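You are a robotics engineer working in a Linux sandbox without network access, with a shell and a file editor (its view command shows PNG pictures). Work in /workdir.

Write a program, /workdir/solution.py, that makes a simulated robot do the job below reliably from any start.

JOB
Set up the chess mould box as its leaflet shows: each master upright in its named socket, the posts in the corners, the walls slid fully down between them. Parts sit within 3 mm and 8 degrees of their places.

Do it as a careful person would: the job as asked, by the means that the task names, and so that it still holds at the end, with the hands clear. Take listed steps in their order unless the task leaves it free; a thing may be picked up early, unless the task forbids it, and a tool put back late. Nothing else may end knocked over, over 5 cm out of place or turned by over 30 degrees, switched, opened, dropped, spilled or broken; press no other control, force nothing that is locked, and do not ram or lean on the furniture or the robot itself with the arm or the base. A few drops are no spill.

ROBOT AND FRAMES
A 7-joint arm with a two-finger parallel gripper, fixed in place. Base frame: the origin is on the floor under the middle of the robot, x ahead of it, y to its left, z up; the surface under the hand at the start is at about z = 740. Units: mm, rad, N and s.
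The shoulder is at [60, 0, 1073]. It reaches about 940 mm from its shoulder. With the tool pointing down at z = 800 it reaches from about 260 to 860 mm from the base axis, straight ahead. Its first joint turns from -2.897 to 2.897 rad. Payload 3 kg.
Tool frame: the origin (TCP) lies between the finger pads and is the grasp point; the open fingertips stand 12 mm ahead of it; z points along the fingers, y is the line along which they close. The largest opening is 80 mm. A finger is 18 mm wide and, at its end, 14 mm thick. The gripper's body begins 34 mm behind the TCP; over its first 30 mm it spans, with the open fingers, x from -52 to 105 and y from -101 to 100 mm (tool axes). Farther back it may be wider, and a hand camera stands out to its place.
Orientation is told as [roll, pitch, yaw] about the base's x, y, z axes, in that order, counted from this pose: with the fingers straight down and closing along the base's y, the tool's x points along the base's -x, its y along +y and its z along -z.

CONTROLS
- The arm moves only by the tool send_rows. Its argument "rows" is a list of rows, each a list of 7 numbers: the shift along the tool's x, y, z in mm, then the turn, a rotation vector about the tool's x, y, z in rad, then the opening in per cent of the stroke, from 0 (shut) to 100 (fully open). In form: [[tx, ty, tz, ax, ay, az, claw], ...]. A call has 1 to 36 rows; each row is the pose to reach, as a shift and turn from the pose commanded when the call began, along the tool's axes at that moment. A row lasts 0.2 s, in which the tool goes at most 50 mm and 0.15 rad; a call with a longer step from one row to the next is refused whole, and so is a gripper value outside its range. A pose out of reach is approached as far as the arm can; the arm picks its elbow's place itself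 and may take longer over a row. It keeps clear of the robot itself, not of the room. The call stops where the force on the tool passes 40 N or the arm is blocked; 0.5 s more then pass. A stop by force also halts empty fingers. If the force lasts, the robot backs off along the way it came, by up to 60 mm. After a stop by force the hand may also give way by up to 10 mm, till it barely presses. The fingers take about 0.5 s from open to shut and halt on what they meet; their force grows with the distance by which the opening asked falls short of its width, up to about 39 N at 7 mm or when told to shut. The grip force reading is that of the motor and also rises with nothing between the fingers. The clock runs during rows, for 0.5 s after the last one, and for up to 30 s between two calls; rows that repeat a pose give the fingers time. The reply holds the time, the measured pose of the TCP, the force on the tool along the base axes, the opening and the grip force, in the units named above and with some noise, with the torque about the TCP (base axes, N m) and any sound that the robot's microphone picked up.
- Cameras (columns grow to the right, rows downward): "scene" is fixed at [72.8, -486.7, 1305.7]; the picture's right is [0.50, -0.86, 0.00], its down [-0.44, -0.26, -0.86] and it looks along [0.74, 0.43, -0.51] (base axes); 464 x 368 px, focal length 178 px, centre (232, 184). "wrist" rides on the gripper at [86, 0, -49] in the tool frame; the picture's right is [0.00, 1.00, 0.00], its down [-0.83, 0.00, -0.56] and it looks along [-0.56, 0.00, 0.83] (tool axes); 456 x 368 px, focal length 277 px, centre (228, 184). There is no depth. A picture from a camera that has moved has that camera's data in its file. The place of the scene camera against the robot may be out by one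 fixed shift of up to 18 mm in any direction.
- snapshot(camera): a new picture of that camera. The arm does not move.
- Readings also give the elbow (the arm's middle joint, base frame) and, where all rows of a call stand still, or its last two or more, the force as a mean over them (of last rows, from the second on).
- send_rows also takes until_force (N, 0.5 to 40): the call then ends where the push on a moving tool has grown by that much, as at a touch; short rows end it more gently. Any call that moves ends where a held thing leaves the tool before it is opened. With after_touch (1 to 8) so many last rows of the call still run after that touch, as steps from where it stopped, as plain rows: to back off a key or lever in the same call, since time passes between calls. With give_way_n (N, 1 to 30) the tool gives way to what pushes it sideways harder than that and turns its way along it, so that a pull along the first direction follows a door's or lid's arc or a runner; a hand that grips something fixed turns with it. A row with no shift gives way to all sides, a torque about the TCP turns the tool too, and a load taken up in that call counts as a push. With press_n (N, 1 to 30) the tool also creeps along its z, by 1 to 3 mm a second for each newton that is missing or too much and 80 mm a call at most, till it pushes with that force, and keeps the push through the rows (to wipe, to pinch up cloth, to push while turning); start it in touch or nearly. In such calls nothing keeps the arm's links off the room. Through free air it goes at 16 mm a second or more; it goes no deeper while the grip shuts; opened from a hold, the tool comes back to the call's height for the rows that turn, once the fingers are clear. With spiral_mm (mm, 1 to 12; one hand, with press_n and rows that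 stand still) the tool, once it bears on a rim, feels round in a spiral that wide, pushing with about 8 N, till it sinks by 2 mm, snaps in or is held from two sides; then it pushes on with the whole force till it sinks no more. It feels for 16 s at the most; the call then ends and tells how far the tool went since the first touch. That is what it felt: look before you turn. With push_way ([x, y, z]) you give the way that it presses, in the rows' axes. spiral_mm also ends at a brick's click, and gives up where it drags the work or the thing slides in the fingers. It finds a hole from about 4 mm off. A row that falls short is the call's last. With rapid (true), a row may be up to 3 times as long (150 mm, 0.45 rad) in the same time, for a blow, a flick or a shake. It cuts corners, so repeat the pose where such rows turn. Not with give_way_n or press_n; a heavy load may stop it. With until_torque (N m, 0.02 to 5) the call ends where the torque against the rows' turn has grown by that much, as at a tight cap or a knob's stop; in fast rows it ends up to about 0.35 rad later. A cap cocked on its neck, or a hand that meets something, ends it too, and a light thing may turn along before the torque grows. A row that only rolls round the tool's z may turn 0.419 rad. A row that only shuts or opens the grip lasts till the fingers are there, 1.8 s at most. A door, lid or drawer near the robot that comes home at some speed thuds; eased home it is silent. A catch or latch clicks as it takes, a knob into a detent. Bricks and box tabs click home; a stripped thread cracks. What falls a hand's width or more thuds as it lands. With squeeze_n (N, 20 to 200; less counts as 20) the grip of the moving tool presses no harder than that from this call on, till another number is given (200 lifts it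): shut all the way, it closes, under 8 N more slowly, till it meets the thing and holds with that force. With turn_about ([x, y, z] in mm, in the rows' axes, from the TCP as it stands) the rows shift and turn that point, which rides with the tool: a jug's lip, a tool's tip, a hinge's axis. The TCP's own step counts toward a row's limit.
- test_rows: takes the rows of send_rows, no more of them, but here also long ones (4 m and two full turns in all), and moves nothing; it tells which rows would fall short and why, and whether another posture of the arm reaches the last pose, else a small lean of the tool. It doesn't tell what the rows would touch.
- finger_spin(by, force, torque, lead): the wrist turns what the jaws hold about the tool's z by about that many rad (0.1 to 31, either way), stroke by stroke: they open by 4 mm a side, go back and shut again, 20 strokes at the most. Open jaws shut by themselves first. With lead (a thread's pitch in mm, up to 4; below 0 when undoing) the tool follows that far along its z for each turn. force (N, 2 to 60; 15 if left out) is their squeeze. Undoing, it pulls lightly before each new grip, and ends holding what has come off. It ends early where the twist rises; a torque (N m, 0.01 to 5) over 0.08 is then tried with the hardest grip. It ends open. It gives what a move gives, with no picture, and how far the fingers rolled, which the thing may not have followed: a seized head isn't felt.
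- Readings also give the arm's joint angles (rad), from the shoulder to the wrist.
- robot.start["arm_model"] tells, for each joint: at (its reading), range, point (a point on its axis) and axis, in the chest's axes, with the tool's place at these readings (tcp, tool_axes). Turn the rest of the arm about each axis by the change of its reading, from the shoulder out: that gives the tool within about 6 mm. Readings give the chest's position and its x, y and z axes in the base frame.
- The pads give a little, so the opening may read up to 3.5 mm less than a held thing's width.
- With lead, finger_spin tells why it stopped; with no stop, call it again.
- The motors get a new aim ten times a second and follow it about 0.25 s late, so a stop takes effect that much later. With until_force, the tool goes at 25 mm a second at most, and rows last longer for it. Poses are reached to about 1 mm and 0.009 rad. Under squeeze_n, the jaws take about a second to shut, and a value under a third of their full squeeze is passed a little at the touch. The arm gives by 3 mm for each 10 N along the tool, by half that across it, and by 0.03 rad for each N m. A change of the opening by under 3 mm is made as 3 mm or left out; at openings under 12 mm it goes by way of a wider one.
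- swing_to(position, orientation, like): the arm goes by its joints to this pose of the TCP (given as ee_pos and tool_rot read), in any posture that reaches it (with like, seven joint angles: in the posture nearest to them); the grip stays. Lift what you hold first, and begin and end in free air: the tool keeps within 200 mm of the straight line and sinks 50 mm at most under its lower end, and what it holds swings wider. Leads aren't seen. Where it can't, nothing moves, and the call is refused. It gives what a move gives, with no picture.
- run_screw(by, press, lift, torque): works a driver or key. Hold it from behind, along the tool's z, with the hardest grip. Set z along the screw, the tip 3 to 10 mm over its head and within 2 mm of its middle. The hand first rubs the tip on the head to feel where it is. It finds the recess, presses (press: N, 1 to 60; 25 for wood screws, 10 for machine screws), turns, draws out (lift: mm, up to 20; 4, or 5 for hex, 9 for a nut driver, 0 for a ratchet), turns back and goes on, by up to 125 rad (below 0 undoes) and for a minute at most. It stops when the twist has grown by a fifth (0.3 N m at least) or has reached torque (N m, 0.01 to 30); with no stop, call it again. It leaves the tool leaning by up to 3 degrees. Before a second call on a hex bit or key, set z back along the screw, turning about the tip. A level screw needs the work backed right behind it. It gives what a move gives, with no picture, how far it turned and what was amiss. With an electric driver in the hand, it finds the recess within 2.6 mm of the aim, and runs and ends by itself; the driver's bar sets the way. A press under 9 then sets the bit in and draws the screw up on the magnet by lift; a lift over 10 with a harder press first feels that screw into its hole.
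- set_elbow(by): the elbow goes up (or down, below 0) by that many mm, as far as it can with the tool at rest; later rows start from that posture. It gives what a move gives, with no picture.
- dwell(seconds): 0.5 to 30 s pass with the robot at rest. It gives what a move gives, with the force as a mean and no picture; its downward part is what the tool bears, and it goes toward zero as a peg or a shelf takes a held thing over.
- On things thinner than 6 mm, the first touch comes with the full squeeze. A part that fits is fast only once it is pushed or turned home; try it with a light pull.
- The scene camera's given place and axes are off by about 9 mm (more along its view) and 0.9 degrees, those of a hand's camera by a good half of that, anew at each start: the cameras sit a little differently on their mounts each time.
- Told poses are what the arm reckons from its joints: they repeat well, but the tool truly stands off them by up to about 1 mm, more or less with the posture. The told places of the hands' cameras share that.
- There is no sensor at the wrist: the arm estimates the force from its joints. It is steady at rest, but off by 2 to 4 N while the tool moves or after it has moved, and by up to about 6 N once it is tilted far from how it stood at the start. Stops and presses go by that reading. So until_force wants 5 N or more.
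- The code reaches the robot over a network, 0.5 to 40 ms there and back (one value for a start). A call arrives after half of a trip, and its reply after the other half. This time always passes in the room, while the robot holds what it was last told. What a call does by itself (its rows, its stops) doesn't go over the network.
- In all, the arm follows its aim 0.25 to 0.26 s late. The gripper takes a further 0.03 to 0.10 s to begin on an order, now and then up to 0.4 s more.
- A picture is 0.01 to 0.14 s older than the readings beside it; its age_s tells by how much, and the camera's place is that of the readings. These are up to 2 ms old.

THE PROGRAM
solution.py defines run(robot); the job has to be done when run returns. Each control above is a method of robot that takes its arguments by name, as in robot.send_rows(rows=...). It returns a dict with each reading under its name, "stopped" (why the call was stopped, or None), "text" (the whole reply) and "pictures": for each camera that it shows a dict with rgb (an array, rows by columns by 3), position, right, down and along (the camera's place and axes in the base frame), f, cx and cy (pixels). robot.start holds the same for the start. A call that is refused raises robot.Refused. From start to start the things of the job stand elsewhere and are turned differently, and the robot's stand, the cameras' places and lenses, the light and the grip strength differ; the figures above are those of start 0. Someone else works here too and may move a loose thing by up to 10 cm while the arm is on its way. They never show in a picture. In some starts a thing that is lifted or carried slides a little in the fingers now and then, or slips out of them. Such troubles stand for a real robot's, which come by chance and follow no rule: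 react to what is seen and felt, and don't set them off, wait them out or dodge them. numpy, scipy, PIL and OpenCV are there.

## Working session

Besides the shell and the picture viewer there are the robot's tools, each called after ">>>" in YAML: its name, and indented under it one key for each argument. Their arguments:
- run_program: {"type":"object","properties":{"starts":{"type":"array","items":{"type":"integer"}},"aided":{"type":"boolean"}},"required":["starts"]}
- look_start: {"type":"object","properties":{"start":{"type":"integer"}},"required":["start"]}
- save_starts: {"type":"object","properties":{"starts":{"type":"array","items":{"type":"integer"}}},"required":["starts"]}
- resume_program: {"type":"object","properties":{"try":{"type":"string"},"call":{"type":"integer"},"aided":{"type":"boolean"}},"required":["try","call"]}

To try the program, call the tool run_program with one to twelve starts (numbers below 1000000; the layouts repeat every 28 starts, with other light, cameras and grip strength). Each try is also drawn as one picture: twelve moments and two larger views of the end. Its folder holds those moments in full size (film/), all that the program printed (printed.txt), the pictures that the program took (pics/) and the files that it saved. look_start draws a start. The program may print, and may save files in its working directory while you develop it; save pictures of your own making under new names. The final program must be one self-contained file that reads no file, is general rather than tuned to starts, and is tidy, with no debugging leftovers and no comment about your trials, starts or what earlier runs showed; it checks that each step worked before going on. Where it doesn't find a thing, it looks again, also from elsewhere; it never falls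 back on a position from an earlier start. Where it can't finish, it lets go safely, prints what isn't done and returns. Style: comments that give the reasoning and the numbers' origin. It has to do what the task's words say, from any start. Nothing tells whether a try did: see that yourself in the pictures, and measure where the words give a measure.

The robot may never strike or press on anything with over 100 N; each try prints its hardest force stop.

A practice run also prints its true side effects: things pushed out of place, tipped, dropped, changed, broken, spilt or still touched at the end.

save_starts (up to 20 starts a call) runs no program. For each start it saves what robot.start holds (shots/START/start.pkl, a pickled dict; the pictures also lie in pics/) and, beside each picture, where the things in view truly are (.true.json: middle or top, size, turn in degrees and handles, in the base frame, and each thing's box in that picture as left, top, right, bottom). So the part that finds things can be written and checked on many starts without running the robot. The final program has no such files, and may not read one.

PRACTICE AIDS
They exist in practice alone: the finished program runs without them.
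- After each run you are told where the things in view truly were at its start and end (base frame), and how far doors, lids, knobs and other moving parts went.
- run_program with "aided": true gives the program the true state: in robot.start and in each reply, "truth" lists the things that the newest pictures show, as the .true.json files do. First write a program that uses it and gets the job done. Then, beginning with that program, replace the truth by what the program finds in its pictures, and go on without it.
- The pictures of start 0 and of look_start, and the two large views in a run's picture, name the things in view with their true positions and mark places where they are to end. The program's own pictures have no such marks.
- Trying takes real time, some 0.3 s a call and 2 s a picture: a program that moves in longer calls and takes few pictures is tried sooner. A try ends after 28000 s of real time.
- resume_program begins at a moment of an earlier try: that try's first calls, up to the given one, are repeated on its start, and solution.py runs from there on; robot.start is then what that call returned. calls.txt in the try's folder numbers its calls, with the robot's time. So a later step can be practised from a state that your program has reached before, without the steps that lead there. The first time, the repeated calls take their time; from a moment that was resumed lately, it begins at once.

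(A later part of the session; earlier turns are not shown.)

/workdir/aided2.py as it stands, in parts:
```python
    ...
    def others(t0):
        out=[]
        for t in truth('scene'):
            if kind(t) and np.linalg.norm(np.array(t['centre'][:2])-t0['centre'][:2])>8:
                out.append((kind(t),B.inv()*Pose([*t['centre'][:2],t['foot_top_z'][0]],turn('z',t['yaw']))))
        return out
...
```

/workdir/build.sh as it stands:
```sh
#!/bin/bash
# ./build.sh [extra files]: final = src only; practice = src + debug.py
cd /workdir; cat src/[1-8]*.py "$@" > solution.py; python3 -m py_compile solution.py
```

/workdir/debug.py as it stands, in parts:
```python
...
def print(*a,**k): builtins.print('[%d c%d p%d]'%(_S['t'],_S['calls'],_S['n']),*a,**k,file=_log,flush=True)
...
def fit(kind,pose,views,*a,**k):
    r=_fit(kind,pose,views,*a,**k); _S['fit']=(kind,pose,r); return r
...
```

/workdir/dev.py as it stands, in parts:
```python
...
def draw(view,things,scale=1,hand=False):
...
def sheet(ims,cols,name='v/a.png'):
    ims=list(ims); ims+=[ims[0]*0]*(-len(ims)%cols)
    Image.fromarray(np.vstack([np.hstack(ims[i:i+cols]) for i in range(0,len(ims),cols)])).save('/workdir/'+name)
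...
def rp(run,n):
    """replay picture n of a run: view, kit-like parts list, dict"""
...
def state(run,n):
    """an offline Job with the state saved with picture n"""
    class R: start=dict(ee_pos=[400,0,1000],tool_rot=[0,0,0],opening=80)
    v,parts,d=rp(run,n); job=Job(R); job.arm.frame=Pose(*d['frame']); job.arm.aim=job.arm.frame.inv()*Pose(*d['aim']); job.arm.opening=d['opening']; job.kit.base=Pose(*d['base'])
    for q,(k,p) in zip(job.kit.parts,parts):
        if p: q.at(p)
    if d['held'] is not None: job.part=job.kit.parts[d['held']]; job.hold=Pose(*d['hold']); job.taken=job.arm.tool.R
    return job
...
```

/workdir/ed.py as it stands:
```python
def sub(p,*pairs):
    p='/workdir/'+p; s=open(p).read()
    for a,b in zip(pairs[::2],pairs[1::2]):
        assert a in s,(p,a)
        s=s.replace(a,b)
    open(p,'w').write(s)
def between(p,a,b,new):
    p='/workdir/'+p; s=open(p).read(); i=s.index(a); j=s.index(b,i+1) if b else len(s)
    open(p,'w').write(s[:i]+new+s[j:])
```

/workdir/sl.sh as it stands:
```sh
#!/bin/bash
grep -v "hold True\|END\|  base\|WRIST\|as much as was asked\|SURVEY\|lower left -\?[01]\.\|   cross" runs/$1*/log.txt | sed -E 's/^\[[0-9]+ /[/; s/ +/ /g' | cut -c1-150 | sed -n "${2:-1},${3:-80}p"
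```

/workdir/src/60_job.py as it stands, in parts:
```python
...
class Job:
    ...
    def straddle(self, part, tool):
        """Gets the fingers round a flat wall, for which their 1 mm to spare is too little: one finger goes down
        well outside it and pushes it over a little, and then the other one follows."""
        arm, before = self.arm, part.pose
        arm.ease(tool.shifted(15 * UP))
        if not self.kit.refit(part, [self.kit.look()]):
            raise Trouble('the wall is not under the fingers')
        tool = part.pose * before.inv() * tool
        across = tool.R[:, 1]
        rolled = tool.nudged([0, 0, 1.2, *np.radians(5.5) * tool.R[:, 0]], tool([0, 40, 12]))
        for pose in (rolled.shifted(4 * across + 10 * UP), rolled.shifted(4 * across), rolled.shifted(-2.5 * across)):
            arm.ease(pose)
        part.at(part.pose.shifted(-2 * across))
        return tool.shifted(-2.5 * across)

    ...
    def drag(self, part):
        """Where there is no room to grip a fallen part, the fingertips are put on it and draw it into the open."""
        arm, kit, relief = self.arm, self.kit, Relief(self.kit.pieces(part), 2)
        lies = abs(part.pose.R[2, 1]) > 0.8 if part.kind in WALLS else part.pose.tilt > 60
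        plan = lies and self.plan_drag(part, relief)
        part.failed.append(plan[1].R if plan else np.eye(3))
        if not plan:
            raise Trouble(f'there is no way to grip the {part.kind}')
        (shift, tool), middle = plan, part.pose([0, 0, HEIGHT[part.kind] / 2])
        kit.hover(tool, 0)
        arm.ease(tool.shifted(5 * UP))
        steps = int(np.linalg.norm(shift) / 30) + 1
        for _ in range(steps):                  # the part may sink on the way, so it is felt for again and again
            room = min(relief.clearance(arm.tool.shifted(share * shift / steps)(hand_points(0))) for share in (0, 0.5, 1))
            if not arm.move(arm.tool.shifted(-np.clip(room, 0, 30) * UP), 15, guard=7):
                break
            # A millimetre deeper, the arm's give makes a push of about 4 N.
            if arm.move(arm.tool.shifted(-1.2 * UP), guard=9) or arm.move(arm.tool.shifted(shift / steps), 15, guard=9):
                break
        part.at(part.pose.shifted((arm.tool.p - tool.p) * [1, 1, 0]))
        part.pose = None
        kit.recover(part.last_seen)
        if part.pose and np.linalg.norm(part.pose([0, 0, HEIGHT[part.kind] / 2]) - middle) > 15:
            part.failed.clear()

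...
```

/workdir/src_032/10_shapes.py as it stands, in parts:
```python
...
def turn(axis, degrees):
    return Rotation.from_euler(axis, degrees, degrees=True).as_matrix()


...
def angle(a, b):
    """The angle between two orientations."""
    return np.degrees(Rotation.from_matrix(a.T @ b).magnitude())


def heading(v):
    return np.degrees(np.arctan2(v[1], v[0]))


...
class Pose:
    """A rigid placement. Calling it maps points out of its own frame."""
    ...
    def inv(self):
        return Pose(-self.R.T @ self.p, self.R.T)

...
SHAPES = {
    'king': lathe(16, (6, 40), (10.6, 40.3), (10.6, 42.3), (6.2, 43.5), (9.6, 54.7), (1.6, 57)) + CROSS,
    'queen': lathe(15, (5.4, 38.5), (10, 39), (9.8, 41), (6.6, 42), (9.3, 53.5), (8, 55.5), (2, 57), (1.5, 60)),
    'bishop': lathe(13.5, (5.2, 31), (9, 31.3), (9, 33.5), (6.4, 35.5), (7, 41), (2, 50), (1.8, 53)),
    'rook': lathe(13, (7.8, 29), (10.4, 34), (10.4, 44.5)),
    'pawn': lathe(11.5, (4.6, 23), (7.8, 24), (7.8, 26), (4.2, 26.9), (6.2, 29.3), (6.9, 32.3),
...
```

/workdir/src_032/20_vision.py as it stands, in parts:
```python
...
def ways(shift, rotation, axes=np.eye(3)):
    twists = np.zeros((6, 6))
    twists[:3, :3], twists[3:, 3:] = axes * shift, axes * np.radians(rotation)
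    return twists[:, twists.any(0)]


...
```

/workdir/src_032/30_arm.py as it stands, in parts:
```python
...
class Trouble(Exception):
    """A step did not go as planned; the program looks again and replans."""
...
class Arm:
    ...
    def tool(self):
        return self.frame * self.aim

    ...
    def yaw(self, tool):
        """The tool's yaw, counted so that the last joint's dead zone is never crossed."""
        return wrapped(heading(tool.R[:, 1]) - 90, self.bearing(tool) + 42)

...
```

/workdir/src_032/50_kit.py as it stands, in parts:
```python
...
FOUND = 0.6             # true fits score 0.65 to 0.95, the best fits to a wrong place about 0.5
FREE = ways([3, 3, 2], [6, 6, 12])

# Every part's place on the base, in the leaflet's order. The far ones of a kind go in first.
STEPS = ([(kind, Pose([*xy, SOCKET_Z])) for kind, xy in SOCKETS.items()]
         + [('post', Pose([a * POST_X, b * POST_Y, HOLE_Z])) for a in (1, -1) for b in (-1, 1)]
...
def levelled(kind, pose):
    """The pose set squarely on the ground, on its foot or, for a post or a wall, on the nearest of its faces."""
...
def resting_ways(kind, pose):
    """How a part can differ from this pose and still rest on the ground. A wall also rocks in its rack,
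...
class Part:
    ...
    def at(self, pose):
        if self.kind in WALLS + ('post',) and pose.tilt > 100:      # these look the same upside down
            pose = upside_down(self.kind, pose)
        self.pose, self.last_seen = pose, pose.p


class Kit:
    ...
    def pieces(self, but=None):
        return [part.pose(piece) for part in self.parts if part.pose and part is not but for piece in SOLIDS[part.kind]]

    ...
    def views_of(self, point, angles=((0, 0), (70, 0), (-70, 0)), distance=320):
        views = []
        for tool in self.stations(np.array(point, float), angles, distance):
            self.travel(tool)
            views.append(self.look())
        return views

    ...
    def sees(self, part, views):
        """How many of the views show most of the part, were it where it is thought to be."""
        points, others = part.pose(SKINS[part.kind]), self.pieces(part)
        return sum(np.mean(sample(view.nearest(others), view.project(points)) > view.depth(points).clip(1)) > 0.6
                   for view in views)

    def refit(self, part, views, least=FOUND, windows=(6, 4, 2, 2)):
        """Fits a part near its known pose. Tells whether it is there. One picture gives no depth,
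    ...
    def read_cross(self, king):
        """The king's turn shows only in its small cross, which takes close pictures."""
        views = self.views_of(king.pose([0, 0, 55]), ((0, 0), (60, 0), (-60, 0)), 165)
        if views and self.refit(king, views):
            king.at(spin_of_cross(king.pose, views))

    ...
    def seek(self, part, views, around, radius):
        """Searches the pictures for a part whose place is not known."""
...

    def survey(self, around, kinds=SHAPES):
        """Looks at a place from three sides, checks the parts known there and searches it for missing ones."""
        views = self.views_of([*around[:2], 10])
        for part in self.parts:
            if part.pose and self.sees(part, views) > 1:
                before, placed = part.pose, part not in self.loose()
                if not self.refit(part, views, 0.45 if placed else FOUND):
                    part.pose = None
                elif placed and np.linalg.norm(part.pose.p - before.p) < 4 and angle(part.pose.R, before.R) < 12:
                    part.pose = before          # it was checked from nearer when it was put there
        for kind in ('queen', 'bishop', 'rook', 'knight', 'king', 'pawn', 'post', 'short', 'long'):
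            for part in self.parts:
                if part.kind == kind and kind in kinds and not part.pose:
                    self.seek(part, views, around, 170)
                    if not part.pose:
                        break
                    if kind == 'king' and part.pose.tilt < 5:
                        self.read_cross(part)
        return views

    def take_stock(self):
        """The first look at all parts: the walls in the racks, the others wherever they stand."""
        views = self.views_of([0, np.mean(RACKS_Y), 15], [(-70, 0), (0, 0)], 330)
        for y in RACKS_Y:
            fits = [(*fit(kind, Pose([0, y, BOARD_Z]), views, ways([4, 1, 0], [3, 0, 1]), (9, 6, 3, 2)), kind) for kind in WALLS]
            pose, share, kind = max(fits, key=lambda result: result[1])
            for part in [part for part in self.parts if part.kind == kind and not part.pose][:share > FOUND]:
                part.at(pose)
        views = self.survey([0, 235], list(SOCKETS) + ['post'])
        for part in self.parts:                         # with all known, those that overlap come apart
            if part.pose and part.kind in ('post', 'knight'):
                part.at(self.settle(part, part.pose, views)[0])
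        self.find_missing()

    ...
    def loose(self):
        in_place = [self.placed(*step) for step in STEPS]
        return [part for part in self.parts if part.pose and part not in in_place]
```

```bash
cd /workdir && ./sl.sh 034 | cut -c1-170; cat t2.txt
```

```text
[c1 p1] the long has moved in the fingers
[c1 p1] hold False q0.95 d[ 2.2 -0.5 -4.6] at [ -53. -257. -19.] (true-est [-2.3 0.8 3.1] y0 t0)
[c1 p1] SETDOWN [ -53.3 -257.4 -18.8] y-0.2 t1.0
[c2 p1] lower left -4.3
[c2 p1] REGRIP [ -53.2 -257.1 -16. ] y-0.2 t0.0 True
[c8 p4] regripped True 4.7 yaw -0 tilt 0 (true-est [-1.2 0.1 0.2] y0 t0)
[c8 p4] catch True
[c74 p29] DONE True long q0.87 d[-0.5 0. -0.1] (true-est [-0.3 1.4 0.4] y0 t0)
[c74 p29] PICK long [ 0.3 -326.3 -16. ] y-0.2 t1.1
[c82 p32] gripped 4.7 yaw 0 tilt 10 q0.97 d[ 0.8 0. -0. ] (true-est [-2. 0.7 0.3] y0 t0)
[c129 p49] DONE True long q0.82 d[ 0.3 0. -0.1] (true-est [-0. 0.7 0.4] y0 t0)
[c129 p49] PICK short [ 0.2 -160.7 -16. ] y0.2 t0.4
[c137 p52] gripped 4.7 yaw -0 tilt 0 q0.94 d[1.3 0.4 0. ] (true-est [-1.7 0.7 0.3] y0 t0)
[c161 p60] DONE True short q0.89 d[ 0. -0.3 -0.1] (true-est [-1.4 0.7 0.4] y0 t0)
[c161 p60] PICK short [ 0.3 -215.5 -16. ] y0.1 t0.2
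[c169 p63] gripped 4.7 yaw 0 tilt 0 q0.89 d[ 0.9 -0.3 -0. ] (true-est [-1.8 1.2 0.3] y0 t0)
[c195 p75] the short has moved in the fingers
[c195 p75] hold False q0.95 d[-0.9 -0.3 -2. ] at [ -1. 116. -17.] (true-est [-4.5 0.9 1.1] y0 t1)
[c195 p75] SETDOWN [ -0.7 116.4 -16.8] y0.0 t0.5
[c196 p75] REGRIP [ -0.5 117.2 -16. ] y0.1 t0.0 True
[c202 p78] regripped True 4.7 yaw 0 tilt 0 (true-est [-2.1 -0.1 0.2] y0 t0)
[c202 p78] catch True
[c226 p86] DONE True short q0.88 d[-0.1 -0.4 -0.2] (true-est [-1.7 0.9 0.5] y0 t0)
[c233 p89] the mould box is set up
[c233 p89] real 512 s, cpu 7 s
0 0 674 lo:0/0>-90 z2 L975 lo:0/0>-90 z2 L417 sh:0/0>0 z2 L43 sh:0/0>0 z2 L610 
1 45 715 po:-0/12 lo:0/0>-90 z2 L978 lo:0/0>-90 z2 L417 sh:0/0>0 z2 L43 sh:0/0>0 z2 L610 
2 45 734 lo:0/0>-90 z2 L978 lo:0/10>-90 z2 L435 sh:0/0>0 z2 L43 sh:0/0>0 z2 L610 
3 0 701 lo:0/0>-90 z2 L978 lo:0/10>-90 z2 L434 sh:0/0>0 z2 L43 sh:0/0>0 z2 L610 
4 0 719 lo:0/10>-90 z3 L983 lo:0/22>-90 z6 L459 sh:0/0>0 z2 L43 sh:0/0>0 z2 L610 
5 0 674 lo:0/0>-90 z2 L975 lo:0/0>-90 z2 L417 sh:0/0>0 z2 L43 sh:0/0>0 z2 L610 
6 0 701 lo:0/0>-90 z2 L978 lo:0/10>-90 z2 L434 sh:0/0>0 z2 L43 sh:0/0>0 z2 L610 
7 0 719 lo:0/10>-90 z3 L983 lo:0/22>-90 z6 L459 sh:0/0>0 z2 L43 sh:0/0>0 z2 L610 
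8 0 685 lo:0/0>-90 z2 L975 lo:0/0>-90 z2 L417 sh:0/0>0 z2 L43 sh:0/0>0 z2 L610 
9 45 734 lo:0/0>-90 z2 L978 lo:0/10>-90 z2 L435 sh:0/0>0 z2 L43 sh:0/0>0 z2 L610 
10 45 748 lo:0/10>-90 z3 L982 lo:0/15>-90 z2 L437 sh:0/0>0 z2 L43 sh:0/0>0 z2 L610 ['pawn']
11 45 748 lo:0/10>-90 z3 L982 lo:0/15>-90 z2 L437 sh:0/0>0 z2 L43 sh:0/0>0 z2 L610 
12 45 748 lo:0/10>-90 z3 L982 lo:0/15>-90 z2 L437 sh:0/0>0 z2 L43 sh:0/0>0 z2 L610 ['bishop', 'knight', 'pawn', 'rook']
13 45 765 po:90/12 lo:0/15>-90 z2 L1074 lo:0/26>-90 z4 L454 sh:0/0>0 z2 L43 sh:0/10>0 z2 L630 
14 0 674 lo:0/0>-90 z2 L975 lo:0/0>-90 z2 L417 sh:0/0>0 z2 L43 sh:0/0>0 z2 L610 
15 45 734 lo:0/0>-90 z2 L978 lo:0/10>-90 z2 L435 sh:0/0>0 z2 L43 sh:0/0>0 z2 L610 
16 45 748 lo:0/10>-90 z3 L982 lo:0/15>-90 z2 L437 sh:0/0>0 z2 L43 sh:0/0>0 z2 L610 
17 0 685 lo:0/0>-90 z2 L975 lo:0/0>-90 z2 L417 sh:0/0>0 z2 L43 sh:0/0>0 z2 L610 
18 45 715 po:-0/12 lo:0/0>-90 z2 L978 lo:0/0>-90 z2 L417 sh:0/0>0 z2 L43 sh:0/0>0 z2 L610 
19 45 723 lo:0/0>-90 z2 L978 lo:0/0>-90 z2 L417 sh:0/0>0 z2 L43 sh:0/0>0 z2 L611 
20 0 685 lo:0/0>-90 z2 L975 lo:0/0>-90 z2 L417 sh:0/0>0 z2 L43 sh:0/0>0 z2 L610 
21 0 665 lo:0/0>-90 z2 L1051 lo:0/0>-90 z2 L417 sh:0/0>0 z2 L43 sh:0/0>0 z2 L610 
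22 45 723 lo:0/0>-90 z2 L978 lo:0/0>-90 z2 L417 sh:0/0>0 z2 L43 sh:0/0>0 z2 L611 
23 0 701 lo:0/0>-90 z2 L978 lo:0/10>-90 z2 L434 sh:0/0>0 z2 L43 sh:0/0>0 z2 L610 
24 0 685 lo:0/0>-90 z2 L975 lo:0/0>-90 z2 L417 sh:0/0>0 z2 L43 sh:0/0>0 z2 L610 
25 0 685 lo:0/0>-90 z2 L975 lo:0/0>-90 z2 L417 sh:0/0>0 z2 L43 sh:0/0>0 z2 L610 
26 0 701 lo:0/0>-90 z2 L978 lo:0/10>-90 z2 L434 sh:0/0>0 z2 L43 sh:0/0>0 z2 L610 
27 45 734 lo:0/0>-90 z2 L978 lo:0/10>-90 z2 L435 sh:0/0>0 z2 L43 sh:0/0>0 z2 L610 
```

```bash
cd /workdir; sed -n '/c338 /,/c465 /p' runs/032_start111/log.txt | grep -v "hold True\|base q\|stop:" | cut -c1-170 | head -40; tail -5 runs/032_start111/printed.txt; grep END runs/032_start111/log.txt | tail -4
```

```text
[514 c338 p126] the part slipped out of the fingers; looking again
[519 c342 p127] SURVEY [ -82. -256.   81.]
[530 c348 p130]    seek short [ -85.2 -251.9  -18.2] y-179.8 t28.4  (true-est [85.4 22.1  7.1] y179 t6)
[530 c348 p130]    seek long None 
[530 c348 p130] SURVEY [ -53. -257.    4.]
[544 c354 p133]    seek long None 
[544 c354 p133] SURVEY [20  0]
[557 c360 p136]    seek long None 
[557 c360 p136] SURVEY [ 20 230]
[570 c366 p139]    seek long None 
[570 c366 p139] SURVEY [  20 -230]
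[578 c370 p141]    seek long [  51.4 -218.   -15.6] y-90.0 t90.0  (true-est [-73.  -15.8  32.9] y90 t33)
[578 c370 p141] PICK long [   0.3 -326.7  -16. ] y-0.2 t1.1
[589 c377 p144]    gripped 4.7 yaw 0 tilt 10 q0.96 d[ 0.6 -0.1 -0. ]  (true-est [-1.9  0.9  0.3] y0 t0)
[696 c454 p174]    lower left -0.2
[699 c457 p175]    DONE True long q0.90 d[-0.5 -0.  -0.1]  (true-est [-0.1  1.4  0.4] y0 t0)
[699 c457 p175] DRAG long [  51.4 -218.   -15.6] y-90.0 t90.0
[699 c457 p175] there is no way to grip the long; looking again
[703 c459 p176] SURVEY [ 55.  30. 115.]
[713 c465 p179] DRAG long [  51.4 -218.   -15.6] y-90.0 t90.0
[859 c545 p219] END long [  51.4 -218.   -15.6] y-90.0 t90.0
[859 c545 p219] END long [55.1 -0.3 -0.1] y-90.0 t0.0
[859 c545 p219] END short [   0.2 -161.   -16. ] y0.0 t1.0
[859 c545 p219] END short [ -84.6 -256.9  -15.9] y180.0 t33.0
```

```bash
cd /workdir && cat > e.py <<'E'
from dev import *
run='032_start111'
job=state(run,128); kit=job.kit
views=[rp(run,n)[0] for n in (128,129,130)]
f=lambda p:p and '%s y%.0f t%.0f'%(p([0,0,39]),heading(p.R[:,0]),p.tilt)
print([f(p.pose) for p in kit.parts[10:]])
L,S=kit.parts[10],kit.parts[13]; old=S.pose
for w in ((6,4,2,2),(12,8,4,2,2)):
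    r=fit('short',old,views,resting_ways('short',old),w,kit.pieces(S)); print('refit',f(r[0]),r[1])
for keep in (1,0):
    L.pose=None; S.pose=old if keep else None
    kit.seek(L,views,[-82,-256],170); print(keep,'long',f(L.pose), L.pose and fit('long',L.pose,views,FREE,(3,2),kit.pieces(L))[1])
    S.pose=old
    for w in ((6,4,2,2),(12,8,4,2,2)):
        r=fit('short',old,views,resting_ways('short',old),w,kit.pieces(S)); print('   refit',f(r[0]),r[1])
    S.pose=None; kit.seek(S,views,[-82,-256],170); print('   short',f(S.pose))
T=Pose([-61,-234,17],turn('x',-33))*Pose([0,0,-39])
r=fit('long',T,views,FREE,(6,4,2,2),kit.pieces(L)); print('true long',f(r[0]),r[1])
sheet([draw(v,[('long',r[0]),('short',old)]) for v in views],3)
E
python3 e.py
```

```text
[None, '[   0.32 -325.55   23.  ] y-0 t1', '[   0.16 -160.42   23.  ] y0 t0', '[   0.31 -215.35   23.  ] y0 t0']
refit [   0.43 -212.23   23.  ] y-0 t6 0.5735136233006067
refit [   0.42 -212.22   23.  ] y-0 t6 0.5738656180736628
1 long [ -58.98 -234.6    17.19] y-180 t32 0.8521467219892801
   refit [   0.4  -212.26   23.  ] y-0 t6 0.7572075502740478
   refit [   0.4  -212.25   23.  ] y-0 t6 0.7597988118648114
   short [   0.43 -212.27   23.  ] y0 t6
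0 long [ -59.08 -234.79   17.33] y180 t32 0.8352354708133112
   refit [   0.4  -212.26   23.  ] y-0 t6 0.7572075502740478
   refit [   0.4  -212.25   23.  ] y-0 t6 0.7597988118648114
   short [   0.42 -212.27   23.  ] y0 t6
true long [ -59.01 -234.65   17.22] y0 t32 0.8591719054715425
```

View /workdir/v/a.png

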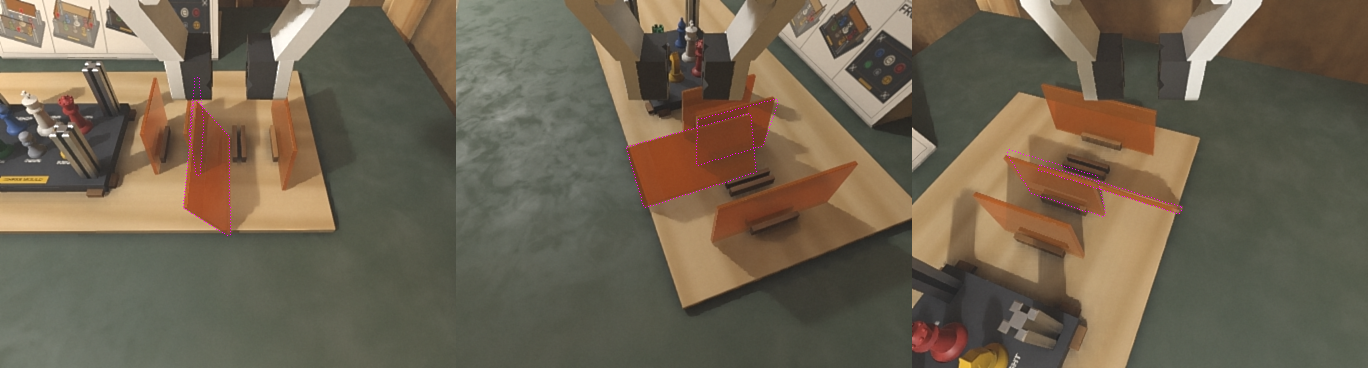

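```bash
cd /workdir && python3 - <<'E'
from ed import *
between('src/50_kit.py',"    def survey(self, around, kinds=SHAPES):","    def take_stock(self):",'''    def survey(self, around, kinds=SHAPES):
        """Looks at a place from three sides, checks the parts known there and searches it for missing ones."""
        views = self.views_of([*around[:2], 10])
        # Parts that were lost before are sought first, as they may be what hides the others.
        order = sorted(self.parts, key=lambda part: (bool(part.pose), PLAINEST_FIRST.index(part.kind)))
        for part in self.parts:
            if part.pose and self.sees(part, views) > 1:
                before, placed = part.pose, part not in self.loose()
                if not self.refit(part, views, 0.45 if placed else FOUND):
                    part.pose = None
                elif placed and np.linalg.norm(part.pose.p - before.p) < 4 and angle(part.pose.R, before.R) < 12:
                    part.pose = before          # it was checked from nearer when it was put there
        kinds = set(kinds)
        for part in order:
            if part.kind in kinds and not part.pose:
                self.seek(part, views, around, 170)
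                if not part.pose:
                    kinds.remove(part.kind)
                elif part.kind == 'king' and part.pose.tilt < 5:
                    self.read_cross(part)
        return views

''')
sub('src/50_kit.py',"""FREE = ways([3, 3, 2], [6, 6, 12])
""","""FREE = ways([3, 3, 2], [6, 6, 12])
# Vivid colours are the hardest to mistake, and a piece of a long wall would pass for a short one.
PLAINEST_FIRST = ('queen', 'bishop', 'rook', 'knight', 'king', 'pawn', 'post', 'long', 'short')
""")
sub('src/60_job.py',"""        if not plan:
            raise Trouble(f'there is no way to grip the {part.kind}')
""","""        if not plan:
            part.pose = None                    # it may have been misread
            raise Trouble(f'there is no way to grip the {part.kind}')
""")
E
cat > e.py <<'E'
from dev import *
ims=[]
for run,ns in (('032_start113',(185,186,187,193,293,294,295,303,304,305,309,310,311,319,320,321)),):
  for n in ns:
    v,parts,d=rp(run,n); F=Pose(*d['frame'])
    T=[t for t in d['truth'] if 'short' in t['name'] and t['tilt']>45]
    i=12; k,p=parts[i]
    if not p or not T: print(n,'-'); continue
    job=state(run,n); part=job.kit.parts[i]; ok=job.kit.refit(part,[v]); p2=part.pose
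    print(n,'tool',v.tool.p.round(),'yaw %.0f t%.0f'%(job.arm.yaw(v.tool),180-v.tool.tilt),'est',p([0,0,39]),'->',p2([0,0,39]),'y%.1f t%.1f x%.1f'%(heading(p2.R[:,0]),p2.tilt,np.degrees(p2.R[2,0])),'true',F(T[0]['centre']).round(1),(T[0]['yaw']+heading(F.R[:,0])).round())
    if n in (186,294,304,310,320,193): ims+=[draw(v,[(k,p2)])]
sheet(ims,3)
E
python3 e.py
```

```text
185 tool [-107. -160.  116.] yaw 7 t15 est [ -83.34 -157.87  -13.5 ] -> [ -83.28 -157.35  -13.5 ] y-173.4 t90.0 x0.0 true [ -84.8 -158.2  -13.9] 6.0
186 tool [-108. -160.   13.] yaw 7 t15 est [ -83.28 -157.35  -13.5 ] -> [ -81.74 -157.52  -14.3 ] y-173.4 t89.9 x-0.4 true [ -84.8 -158.2  -13.9] 6.0
187 tool [-94.  -0. 216.] yaw 0 t0 est [ -81.74 -157.52  -14.3 ] -> [ -83.2  -158.59  -14.3 ] y-173.5 t89.9 x-0.4 true [ -84.8 -158.2  -13.9] 6.0
193 tool [-107. -164.   -4.] yaw 7 t1 est [ -82.1  -159.54  -14.5 ] -> [ -81.26 -160.54  -14.76] y-172.5 t90.0 x-0.1 true [ -83.4 -161.   -13.9] 7.0
293 tool [-186.  129.  116.] yaw 86 t15 est [-186.14  128.86  -22.5 ] -> [-186.87  128.78  -22.5 ] y-94.7 t90.0 x0.0 true [-186.5  129.   -22.8] 85.0
294 tool [-186.  129.    4.] yaw 86 t15 est [-186.87  128.78  -22.5 ] -> [-185.77  133.87  -23.54] y-94.7 t89.5 x0.5 true [-186.5  129.   -22.8] 85.0
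295 tool [-93.   1. 215.] yaw 0 t0 est [-183.77  133.71  -23.56] -> [-183.92  130.1   -23.56] y-94.9 t89.5 x0.5 true [-184.4  128.3  -22.8] 85.0
303 tool [-231.  142.  116.] yaw 85 t15 est [-231.36  141.24  -22.5 ] -> [-231.42  141.69  -22.5 ] y-94.6 t90.0 x0.0 true [-231.   141.   -22.7] 85.0
304 tool [-231.  142.    5.] yaw 85 t15 est [-231.42  141.69  -22.5 ] -> [-230.91  146.28  -23.48] y-94.5 t89.9 x0.4 true [-231.   141.   -22.7] 85.0
305 tool [-93.  -0. 215.] yaw -0 t0 est [-230.91  146.28  -23.48] -> [-230.91  146.28  -23.48] y-94.5 t89.9 x0.4 true [-231.   141.   -22.7] 85.0
309 tool [-230.  141.  117.] yaw 86 t15 est [-230.96  141.3   -21.96] -> [-230.87  141.11  -21.96] y-94.2 t88.7 x-0.0 true [-231.   141.   -22.7] 85.0
310 tool [-231.  141.    5.] yaw 86 t15 est [-230.87  141.11  -21.96] -> [-230.57  145.91  -23.64] y-94.6 t89.8 x0.4 true [-231.   141.   -22.7] 85.0
311 tool [-93.   1. 215.] yaw 0 t0 est [-230.57  145.91  -23.64] -> [-230.57  145.91  -23.64] y-94.6 t89.8 x0.4 true [-229.6  141.   -22.7] 85.0
319 tool [-275.  130.  116.] yaw 86 t15 est [-273.19  154.51  -22.5 ] -> [-272.78  156.99  -22.5 ] y85.3 t90.0 x-0.0 true [-273.4  153.8  -22.7] 86.0
320 tool [-275.  133.    4.] yaw 85 t15 est [-272.78  156.99  -22.5 ] -> [-273.01  155.67  -22.91] y85.8 t90.0 x0.6 true [-273.4  153.8  -22.7] 86.0
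321 tool [-93.   1. 215.] yaw -0 t0 est [-273.01  155.67  -22.91] -> [-273.01  155.67  -22.91] y85.8 t90.0 x0.6 true [-272.   153.8  -22.7] 86.0
```

View /workdir/v/a.png

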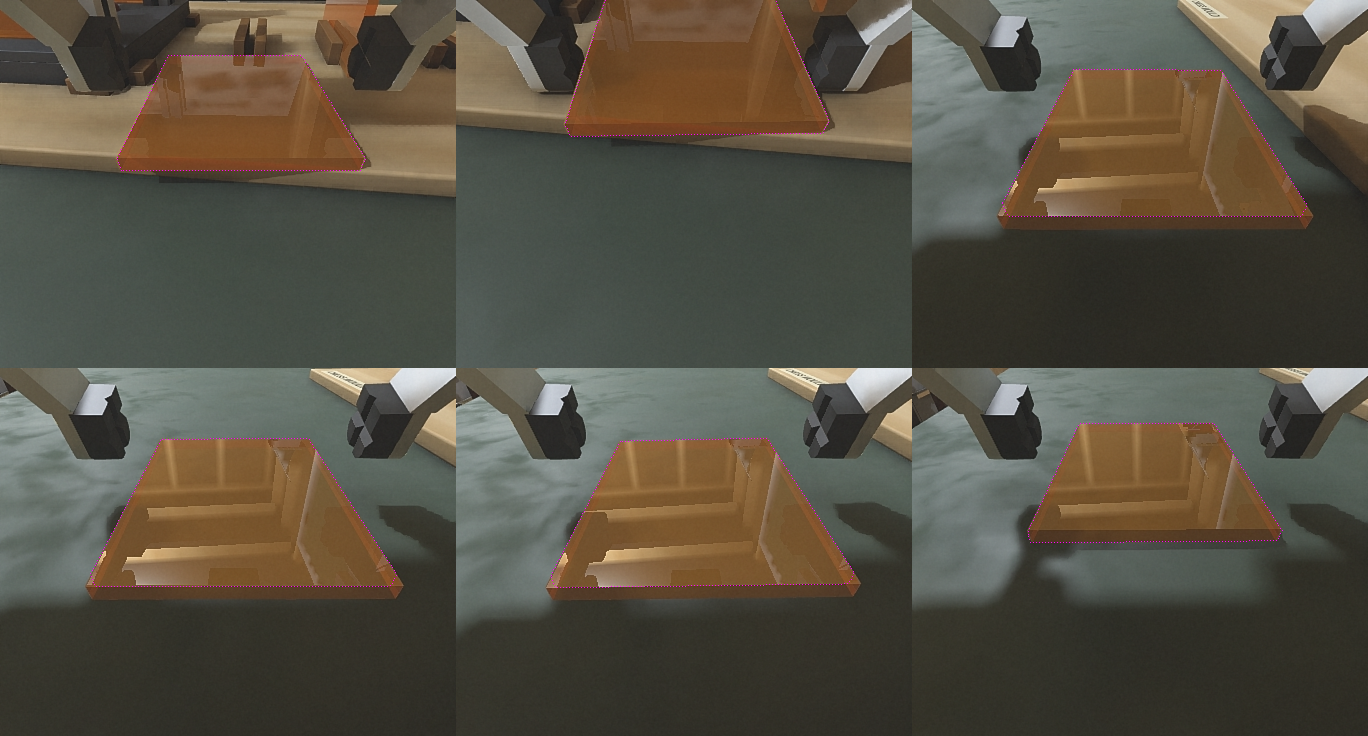

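```bash
cd /workdir && python3 - <<'E'
from ed import *
sub('src/60_job.py',"""            raise Trouble('the wall is not under the fingers')
        tool = part.pose * before.inv() * tool
""","""            raise Trouble('the wall is not under the fingers')
        rest = levelled(part.kind, part.pose)
        if angle(rest.R, part.pose.R) < 2.5 and abs(rest.p - part.pose.p).max() < 2.5:
            part.at(rest)                       # the ground's height is known better than one picture tells it
        tool = part.pose * before.inv() * tool
""")
E
python3 mkres.py 032_start113 302; ./build.sh debug.py res.py
```

```text
calls 845 held None opening 0.0
```

>>> resume_program:
  try: "032_start113"
  call: 845
  aided: true

```text
start 113: the program ran to its end; ended at 1693 s after 208 calls; force stops 1, the hardest at 88 N; side effects: none; picture: runs/035_start113/film.png
truly, at the start (base frame, mm): blue bishop master middle [403.0, 601.0, 775.0], turned -45.0 degrees; white king master middle [357.0, 647.0, 782.0], turned -45.0 degrees; red queen master middle [444.0, 569.0, 779.0], turned 22.0 degrees; green rook master middle [367.0, 548.0, 771.0], turned -178.0 degrees; grey pawn master middle [396.0, 502.0, 768.0], turned -45.0 degrees; yellow knight master middle [317.0, 603.0, 774.0], turned 57.0 degrees; slotted corner post middle [516.0, 608.0, 793.0], turned -45.0 degrees; slotted corner post middle [477.0, 647.0, 793.0], turned -45.0 degrees; slotted corner post middle [438.0, 686.0, 793.0], turned -45.0 degrees; slotted corner post middle [400.0, 725.0, 793.0], turned -45.0 degrees; long mould wall middle [792.0, 212.0, 788.0], turned 45.0 degrees; long mould wall middle [753.0, 251.0, 788.0], turned 45.0 degrees; short mould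 wall middle [714.0, 290.0, 788.0], turned 45.0 degrees; short mould wall middle [675.0, 329.0, 788.0], turned 45.0 degrees
truly, at the end (base frame, mm): blue bishop master middle [546.0, 491.0, 786.0], turned -34.0 degrees; white king master middle [579.0, 459.0, 793.0], turned -46.0 degrees; red queen master middle [611.0, 427.0, 790.0], turned 17.0 degrees; green rook master middle [515.0, 461.0, 782.0], turned -176.0 degrees; grey pawn master middle [547.0, 428.0, 779.0], turned -48.0 degrees; yellow knight master middle [580.0, 396.0, 785.0], turned -45.0 degrees; slotted corner post middle [660.0, 424.0, 797.0], turned -136.0 degrees; slotted corner post middle [544.0, 541.0, 797.0], turned -135.0 degrees; slotted corner post middle [581.0, 345.0, 797.0], turned -135.0 degrees; slotted corner post middle [464.0, 461.0, 797.0], turned -45.0 degrees; long mould wall middle [522.0, 404.0, 804.0], turned -45.0 degrees; long mould wall middle [602.0, 483.0, 804.0], turned -45.0 degrees; short mould wall middle [620.0, 385.0, 804.0], turned 45.0 degrees; short mould wall middle [505.0, 501.0, 804.0], turned 45.0 degrees; mould base middle [562.0, 443.0, 757.0], turned -45.0 degrees; chess mould parts board middle [580.0, 460.0, 750.0], turned -45.0 degrees
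```

```bash
cd /workdir && ./sl.sh 035 | cut -c1-170; python3 mkres.py 032_start111 128; ./build.sh debug.py res.py
```

```text
[c6 p3] seek short [ 59.9 -21.3 0. ] y89.4 t2.4 (true-est [-58.2 -60.6 0.1] y-89 t0)
[c6 p3] PICK short [ 59.9 -21.3 0. ] y89.4 t2.4
[c11 p5] the short is not between the fingers; looking again
[c20 p9] seek short [59.2 10.3 0. ] y89.8 t1.7 (true-est [-58. -92.2 0.1] y-89 t0)
[c20 p9] PICK short [59.2 10.3 0. ] y89.8 t1.7
[c27 p12] the short is not between the fingers; looking again
[c36 p16] seek short [65.7 5.2 -0.3] y-89.7 t6.2 (true-est [-61.4 -86.9 0.7] y89 t0)
[c36 p16] PICK short [65.7 5.2 -0.3] y-89.7 t6.2
[c38 p17] the short is not where it was; looking again
[c46 p21] seek short [-53.5 -8. 0. ] y-90.3 t1.1 (true-est [ 54.3 -73.9 0.1] y90 t0)
[c46 p21] PICK short [-53.5 -8. 0. ] y-90.3 t1.1
[c50 p23] the short is not where it was; looking again
[c58 p27] seek short [-270.4 144.3 -22.5] y85.6 t90.0 (true-est [ 0.5 -0.3 -0.2] y0 t90)
[c58 p27] PICK short [-270.4 144.3 -22.5] y85.6 t90.0
[c68 p29] something was in the way; looking again
[c77 p33] PICK short [-268.8 144.2 -22.5] y85.5 t90.0
[c90 p37] gripped 77.0 yaw 85 tilt 15 q0.92 d[0.4 0.4 0.1] (true-est [-1.3 -6.2 0.6] y0 t90)
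[c90 p37] SETDOWN [-265.8 150.5 -23.3] y85.1 t90.2
[c90 p37] catch False
[c90 p37] lean [-95. 107.8 33. ] y90.0 t90.0 tool yaw 90 tilt 57
[c92 p38] hold False q0.97 d[-0.6 -5.1 0.4] at [-266. 146. 23.] (true-est [-0.7 -2. 0.7] y0 t90)
[c92 p38] SETDOWN [-266.4 146.1 22.6] y85.3 t90.1
[c92 p38] catch False
[c92 p38] lean [-95. 107.8 33. ] y90.0 t90.0 tool yaw 90 tilt 58
[c110 p44] lower left -4.5
[c120 p48] PICK short [-94.4 107.9 32.8] y88.4 t89.6
[c127 p50] gripped 4.8 yaw 0 tilt 0 q0.87 d[ 0.6 -0.3 0. ] (true-est [ -1.3 -15.3 -1.2] y90 t90)
[c127 p50] SETDOWN [-93.3 122.3 34.1] y-0.1 t89.6
[c127 p50] catch False
[c127 p50] spot [-120. 128. 34.5] y33.9 t90.0 tool yaw 40 tilt 0
[c138 p54] REGRIP [-120. 128. 34.5] y33.9 t90.0 True
[c143 p56] regripped False 4.8 yaw 40 tilt 48 (true-est [-0.8 -0.9 -0.2] y-88 t90)
[c143 p56] SETDOWN [-120.1 128.1 34.5] y130.0 t90.0
[c143 p56] catch False
[c143 p56] spot [-168. 116. -25.] y79.7 t0.0 tool yaw 80 tilt 42
[c160 p62] REGRIP [-168. 116. -25.] y79.7 t0.0 True
[c166 p65] regripped True 4.8 yaw 80 tilt 0 (true-est [-0.6 -1. -0.1] y0 t0)
[c202 p78] DONE True short q0.90 d[-0. -0.1 -0.2] (true-est [ 0.2 -1.3 0.4] y0 t0)
[c208 p81] the mould box is set up
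[c208 p81] real 372 s, cpu 32 s
calls 344 held None opening 12.9
```

>>> resume_program:
  try: "032_start111"
  call: 344
  aided: true

```text
start 111: the program ran to its end; ended at 931 s after 298 calls; force stops 0; side effects: none; picture: runs/036_start111/film.png
truly, at the start (base frame, mm): blue bishop master middle [490.0, 531.0, 775.0], turned -134.0 degrees; white king master middle [428.0, 576.0, 782.0], turned -45.0 degrees; red queen master middle [520.0, 484.0, 779.0], turned -45.0 degrees; green rook master middle [421.0, 477.0, 771.0], turned -45.0 degrees; grey pawn master middle [467.0, 431.0, 768.0], turned -45.0 degrees; yellow knight master middle [375.0, 523.0, 774.0], turned -45.0 degrees; slotted corner post middle [587.0, 537.0, 793.0], turned -45.0 degrees; slotted corner post middle [548.0, 576.0, 793.0], turned -45.0 degrees; slotted corner post middle [509.0, 615.0, 793.0], turned -45.0 degrees; slotted corner post middle [470.0, 654.0, 793.0], turned -45.0 degrees; long mould wall middle [863.0, 141.0, 788.0], turned 45.0 degrees; long mould wall middle [824.0, 180.0, 788.0], turned 45.0 degrees; short mould wall middle [785.0, 219.0, 788.0], turned 45.0 degrees; short mould wall middle [746.0, 258.0, 788.0], turned 45.0 degrees; mould base middle [633.0, 371.0, 757.0], turned -45.0 degrees; chess mould parts board middle [651.0, 389.0, 750.0], turned -45.0 degrees
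truly, at the end (base frame, mm): blue bishop master middle [616.0, 419.0, 786.0], turned -136.0 degrees; white king master middle [649.0, 387.0, 793.0], turned -46.0 degrees; red queen master middle [682.0, 354.0, 790.0], turned -43.0 degrees; green rook master middle [585.0, 388.0, 782.0], turned -41.0 degrees; grey pawn master middle [618.0, 356.0, 779.0], turned -47.0 degrees; yellow knight master middle [650.0, 323.0, 785.0], turned -44.0 degrees; slotted corner post middle [730.0, 352.0, 797.0], turned -135.0 degrees; slotted corner post middle [614.0, 468.0, 797.0], turned 45.0 degrees; slotted corner post middle [651.0, 273.0, 797.0], turned -135.0 degrees; slotted corner post middle [535.0, 389.0, 797.0], turned -45.0 degrees; long mould wall middle [593.0, 331.0, 804.0], turned -45.0 degrees; long mould wall middle [672.0, 411.0, 804.0], turned -45.0 degrees; short mould wall middle [574.0, 428.0, 804.0], turned 45.0 degrees; short mould wall middle [690.0, 312.0, 804.0], turned 45.0 degrees; mould base middle [633.0, 371.0, 757.0], turned -45.0 degrees; chess mould parts board middle [651.0, 389.0, 750.0], turned -45.0 degrees
```

```bash
cd /workdir && ./sl.sh 036 | cut -c1-170
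```

```text
[c6 p3] seek long None 
[c12 p6] seek long None 
[c16 p8] seek long [ -58.7 -256.1 -16. ] y-179.8 t32.7 (true-est [-1.6 1.2 0.5] y179 t33)
[c16 p8] PICK long [ -58.7 -256.1 -16. ] y-179.8 t32.7
[c23 p10] gripped 4.7 yaw -0 tilt 10 q0.89 d[ 1. -0.6 0.2] (true-est [-2.5 23.7 -4.5] y-179 t33)
[c23 p10] SETDOWN [ -57.9 -257.6 -17.2] y179.8 t0.3
[c23 p10] catch False
[c23 p10] spot [ -84. -256. -16.] y-100.1 t0.0 tool yaw 80 tilt 10
[c36 p15] REGRIP [ -84. -256. -16.] y-100.1 t0.0 True
[c42 p18] regripped True 4.7 yaw 80 tilt 0 (true-est [-0.8 -2.3 -0. ] y-179 t0)
[c65 p28] the long has moved in the fingers
[c65 p28] hold False q0.98 d[0. 0. 4.8] at [-94. 188. -4.] (true-est [-1.4 -1.8 2.6] y-179 t0)
[c65 p28] SETDOWN [-94.4 187.9 -4.2] y-100.1 t1.0
[c65 p28] catch False
[c65 p28] spot [-96. 188. -16.] y-100.1 t0.0 tool yaw 80 tilt 1
[c70 p30] REGRIP [-96. 188. -16.] y-100.1 t0.0 True
[c76 p33] regripped True 4.7 yaw 80 tilt 0 (true-est [ -2.7 -13.9 0.6] y179 t0)
[c78 p34] the long has moved in the fingers
[c78 p34] hold False q0.72 d[-1.3 -7.9 -4.3] at [-93. 203. -15.] (true-est [ -2.8 -14.8 6.8] y-179 t0)
[c78 p34] SETDOWN [-92.5 203.5 -15.3] y-100.1 t2.8
[c79 p34] lower left -7.5
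[c79 p34] REGRIP [-92.6 203.5 -16. ] y-100.1 t0.0 True
[c85 p37] regripped True 4.7 yaw 80 tilt 0 (true-est [-1.3 -1.5 0.1] y179 t0)
[c85 p37] catch True
[c134 p56] DONE True long q0.91 d[ 0.2 0. -0.1] (true-est [0.8 1.4 0.4] y-179 t0)
[c134 p56] PICK long [ 0.4 -326.4 -16. ] y-0.2 t1.1
[c142 p59] gripped 4.7 yaw 0 tilt 10 q0.97 d[ 0.5 0.1 -0. ] (true-est [-1.9 0.9 0.3] y0 t0)
[c144 p60] the long has moved in the fingers
[c144 p60] hold False q0.92 d[-2.8 0. 2.1] at [ 4. -328. -2.] (true-est [-5.7 1.2 -1.9] y0 t0)
[c144 p60] SETDOWN [ 3.8 -327.7 -1.8] y0.1 t1.8
[c145 p60] lower left 11.2
[c145 p60] REGRIP [ 4.2 -326.7 -4.8] y0.1 t0.0 False
[c150 p62] regripped False 4.7 yaw -0 tilt 10 (true-est [ 3. -1.2 -10.8] y0 t4)
[c150 p62] catch True
[c150 p62] SETDOWN [ -3.3 -326. -4.8] y-0.1 t2.1
[c150 p62] catch False
[c150 p62] spot [ -12. -364. -16.] y-0.1 t0.0 tool yaw -0 tilt 10
[c152 p63] the long has moved in the fingers
[c152 p63] hold False q0.91 d[-0.7 0.1 -6.8] at [ 2. -326. -10.] (true-est [-2.4 1.3 1.1] y0 t0)
[c152 p63] SETDOWN [ 2.3 -326.1 -9.8] y-0.1 t0.6
[c153 p63] REGRIP [ 2.5 -326.1 -16. ] y0.0 t0.0 True
[c159 p66] regripped True 4.7 yaw -0 tilt 10 (true-est [-2.4 0.9 0.1] y0 t0)
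[c159 p66] catch True
[c206 p83] DONE True long q0.86 d[-0.4 0. -0.1] (true-est [-0.7 1. 0.4] y0 t0)
[c206 p83] PICK short [ 0. -160.6 -16. ] y0.2 t0.4
[c214 p86] gripped 4.7 yaw 0 tilt 0 q0.94 d[ 1.1 -0. 0. ] (true-est [-2. 0.8 0.3] y0 t0)
[c238 p94] DONE True short q0.46 d[-0.1 -0.2 -0.1] (true-est [-1.5 0.4 0.4] y0 t0)
[c238 p94] PICK short [ 0.3 -216.3 -15.8] y0.0 t5.9
[c245 p97] gripped 4.7 yaw 0 tilt 0 q0.92 d[-0.3 -0.1 0. ] (true-est [-0.1 -2.8 0.3] y0 t1)
[c291 p115] DONE True short q0.92 d[-0.1 -0.2 -0.2] (true-est [-1.6 0.7 0.5] y0 t0)
[c298 p118] the mould box is set up
[c298 p118] real 635 s, cpu 28 s
```

```bash
cd /workdir; cat > e.py <<'E'
from dev import *
ims=[]
for n in (30,31,32,33):
    v,parts,d=rp('036',n); F=Pose(*d['frame']); k,p=parts[10]
    if d['held'] is not None: p=v.tool*Pose(*d['hold'])
    T=[t for t in d['truth'] if 'long' in t['name'] and F(t['centre'])[1]>0]
    print(n,v.tool.p,d['opening'],p([0,0,39]),[(F(t['centre']).round(1),t['tilt']) for t in T])
    ims.append(draw(v,[(k,p)]))
sheet(ims,2)
E
python3 e.py
```

```text
30 [-99.97 159.75  41.4 ] 4.7 [-94.25 188.65  28.89] [(array([-95.6, 186.8,  31.4]), 1)]
31 [-100.7   159.86   33.99] 12.9 [-95.21 188.4   17.54] [(array([-93.5, 186.1,  23.4]), 4)]
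32 [-98.94 171.25  34.28] 12.9 [-92.73 200.4   23.  ] [(array([-93.5, 186.1,  23.4]), 4)]
33 [-97.97 171.46  34.11] 4.7 [-92.85 200.72  22.63] [(array([-95.6, 186.8,  23.4]), 0)]
```

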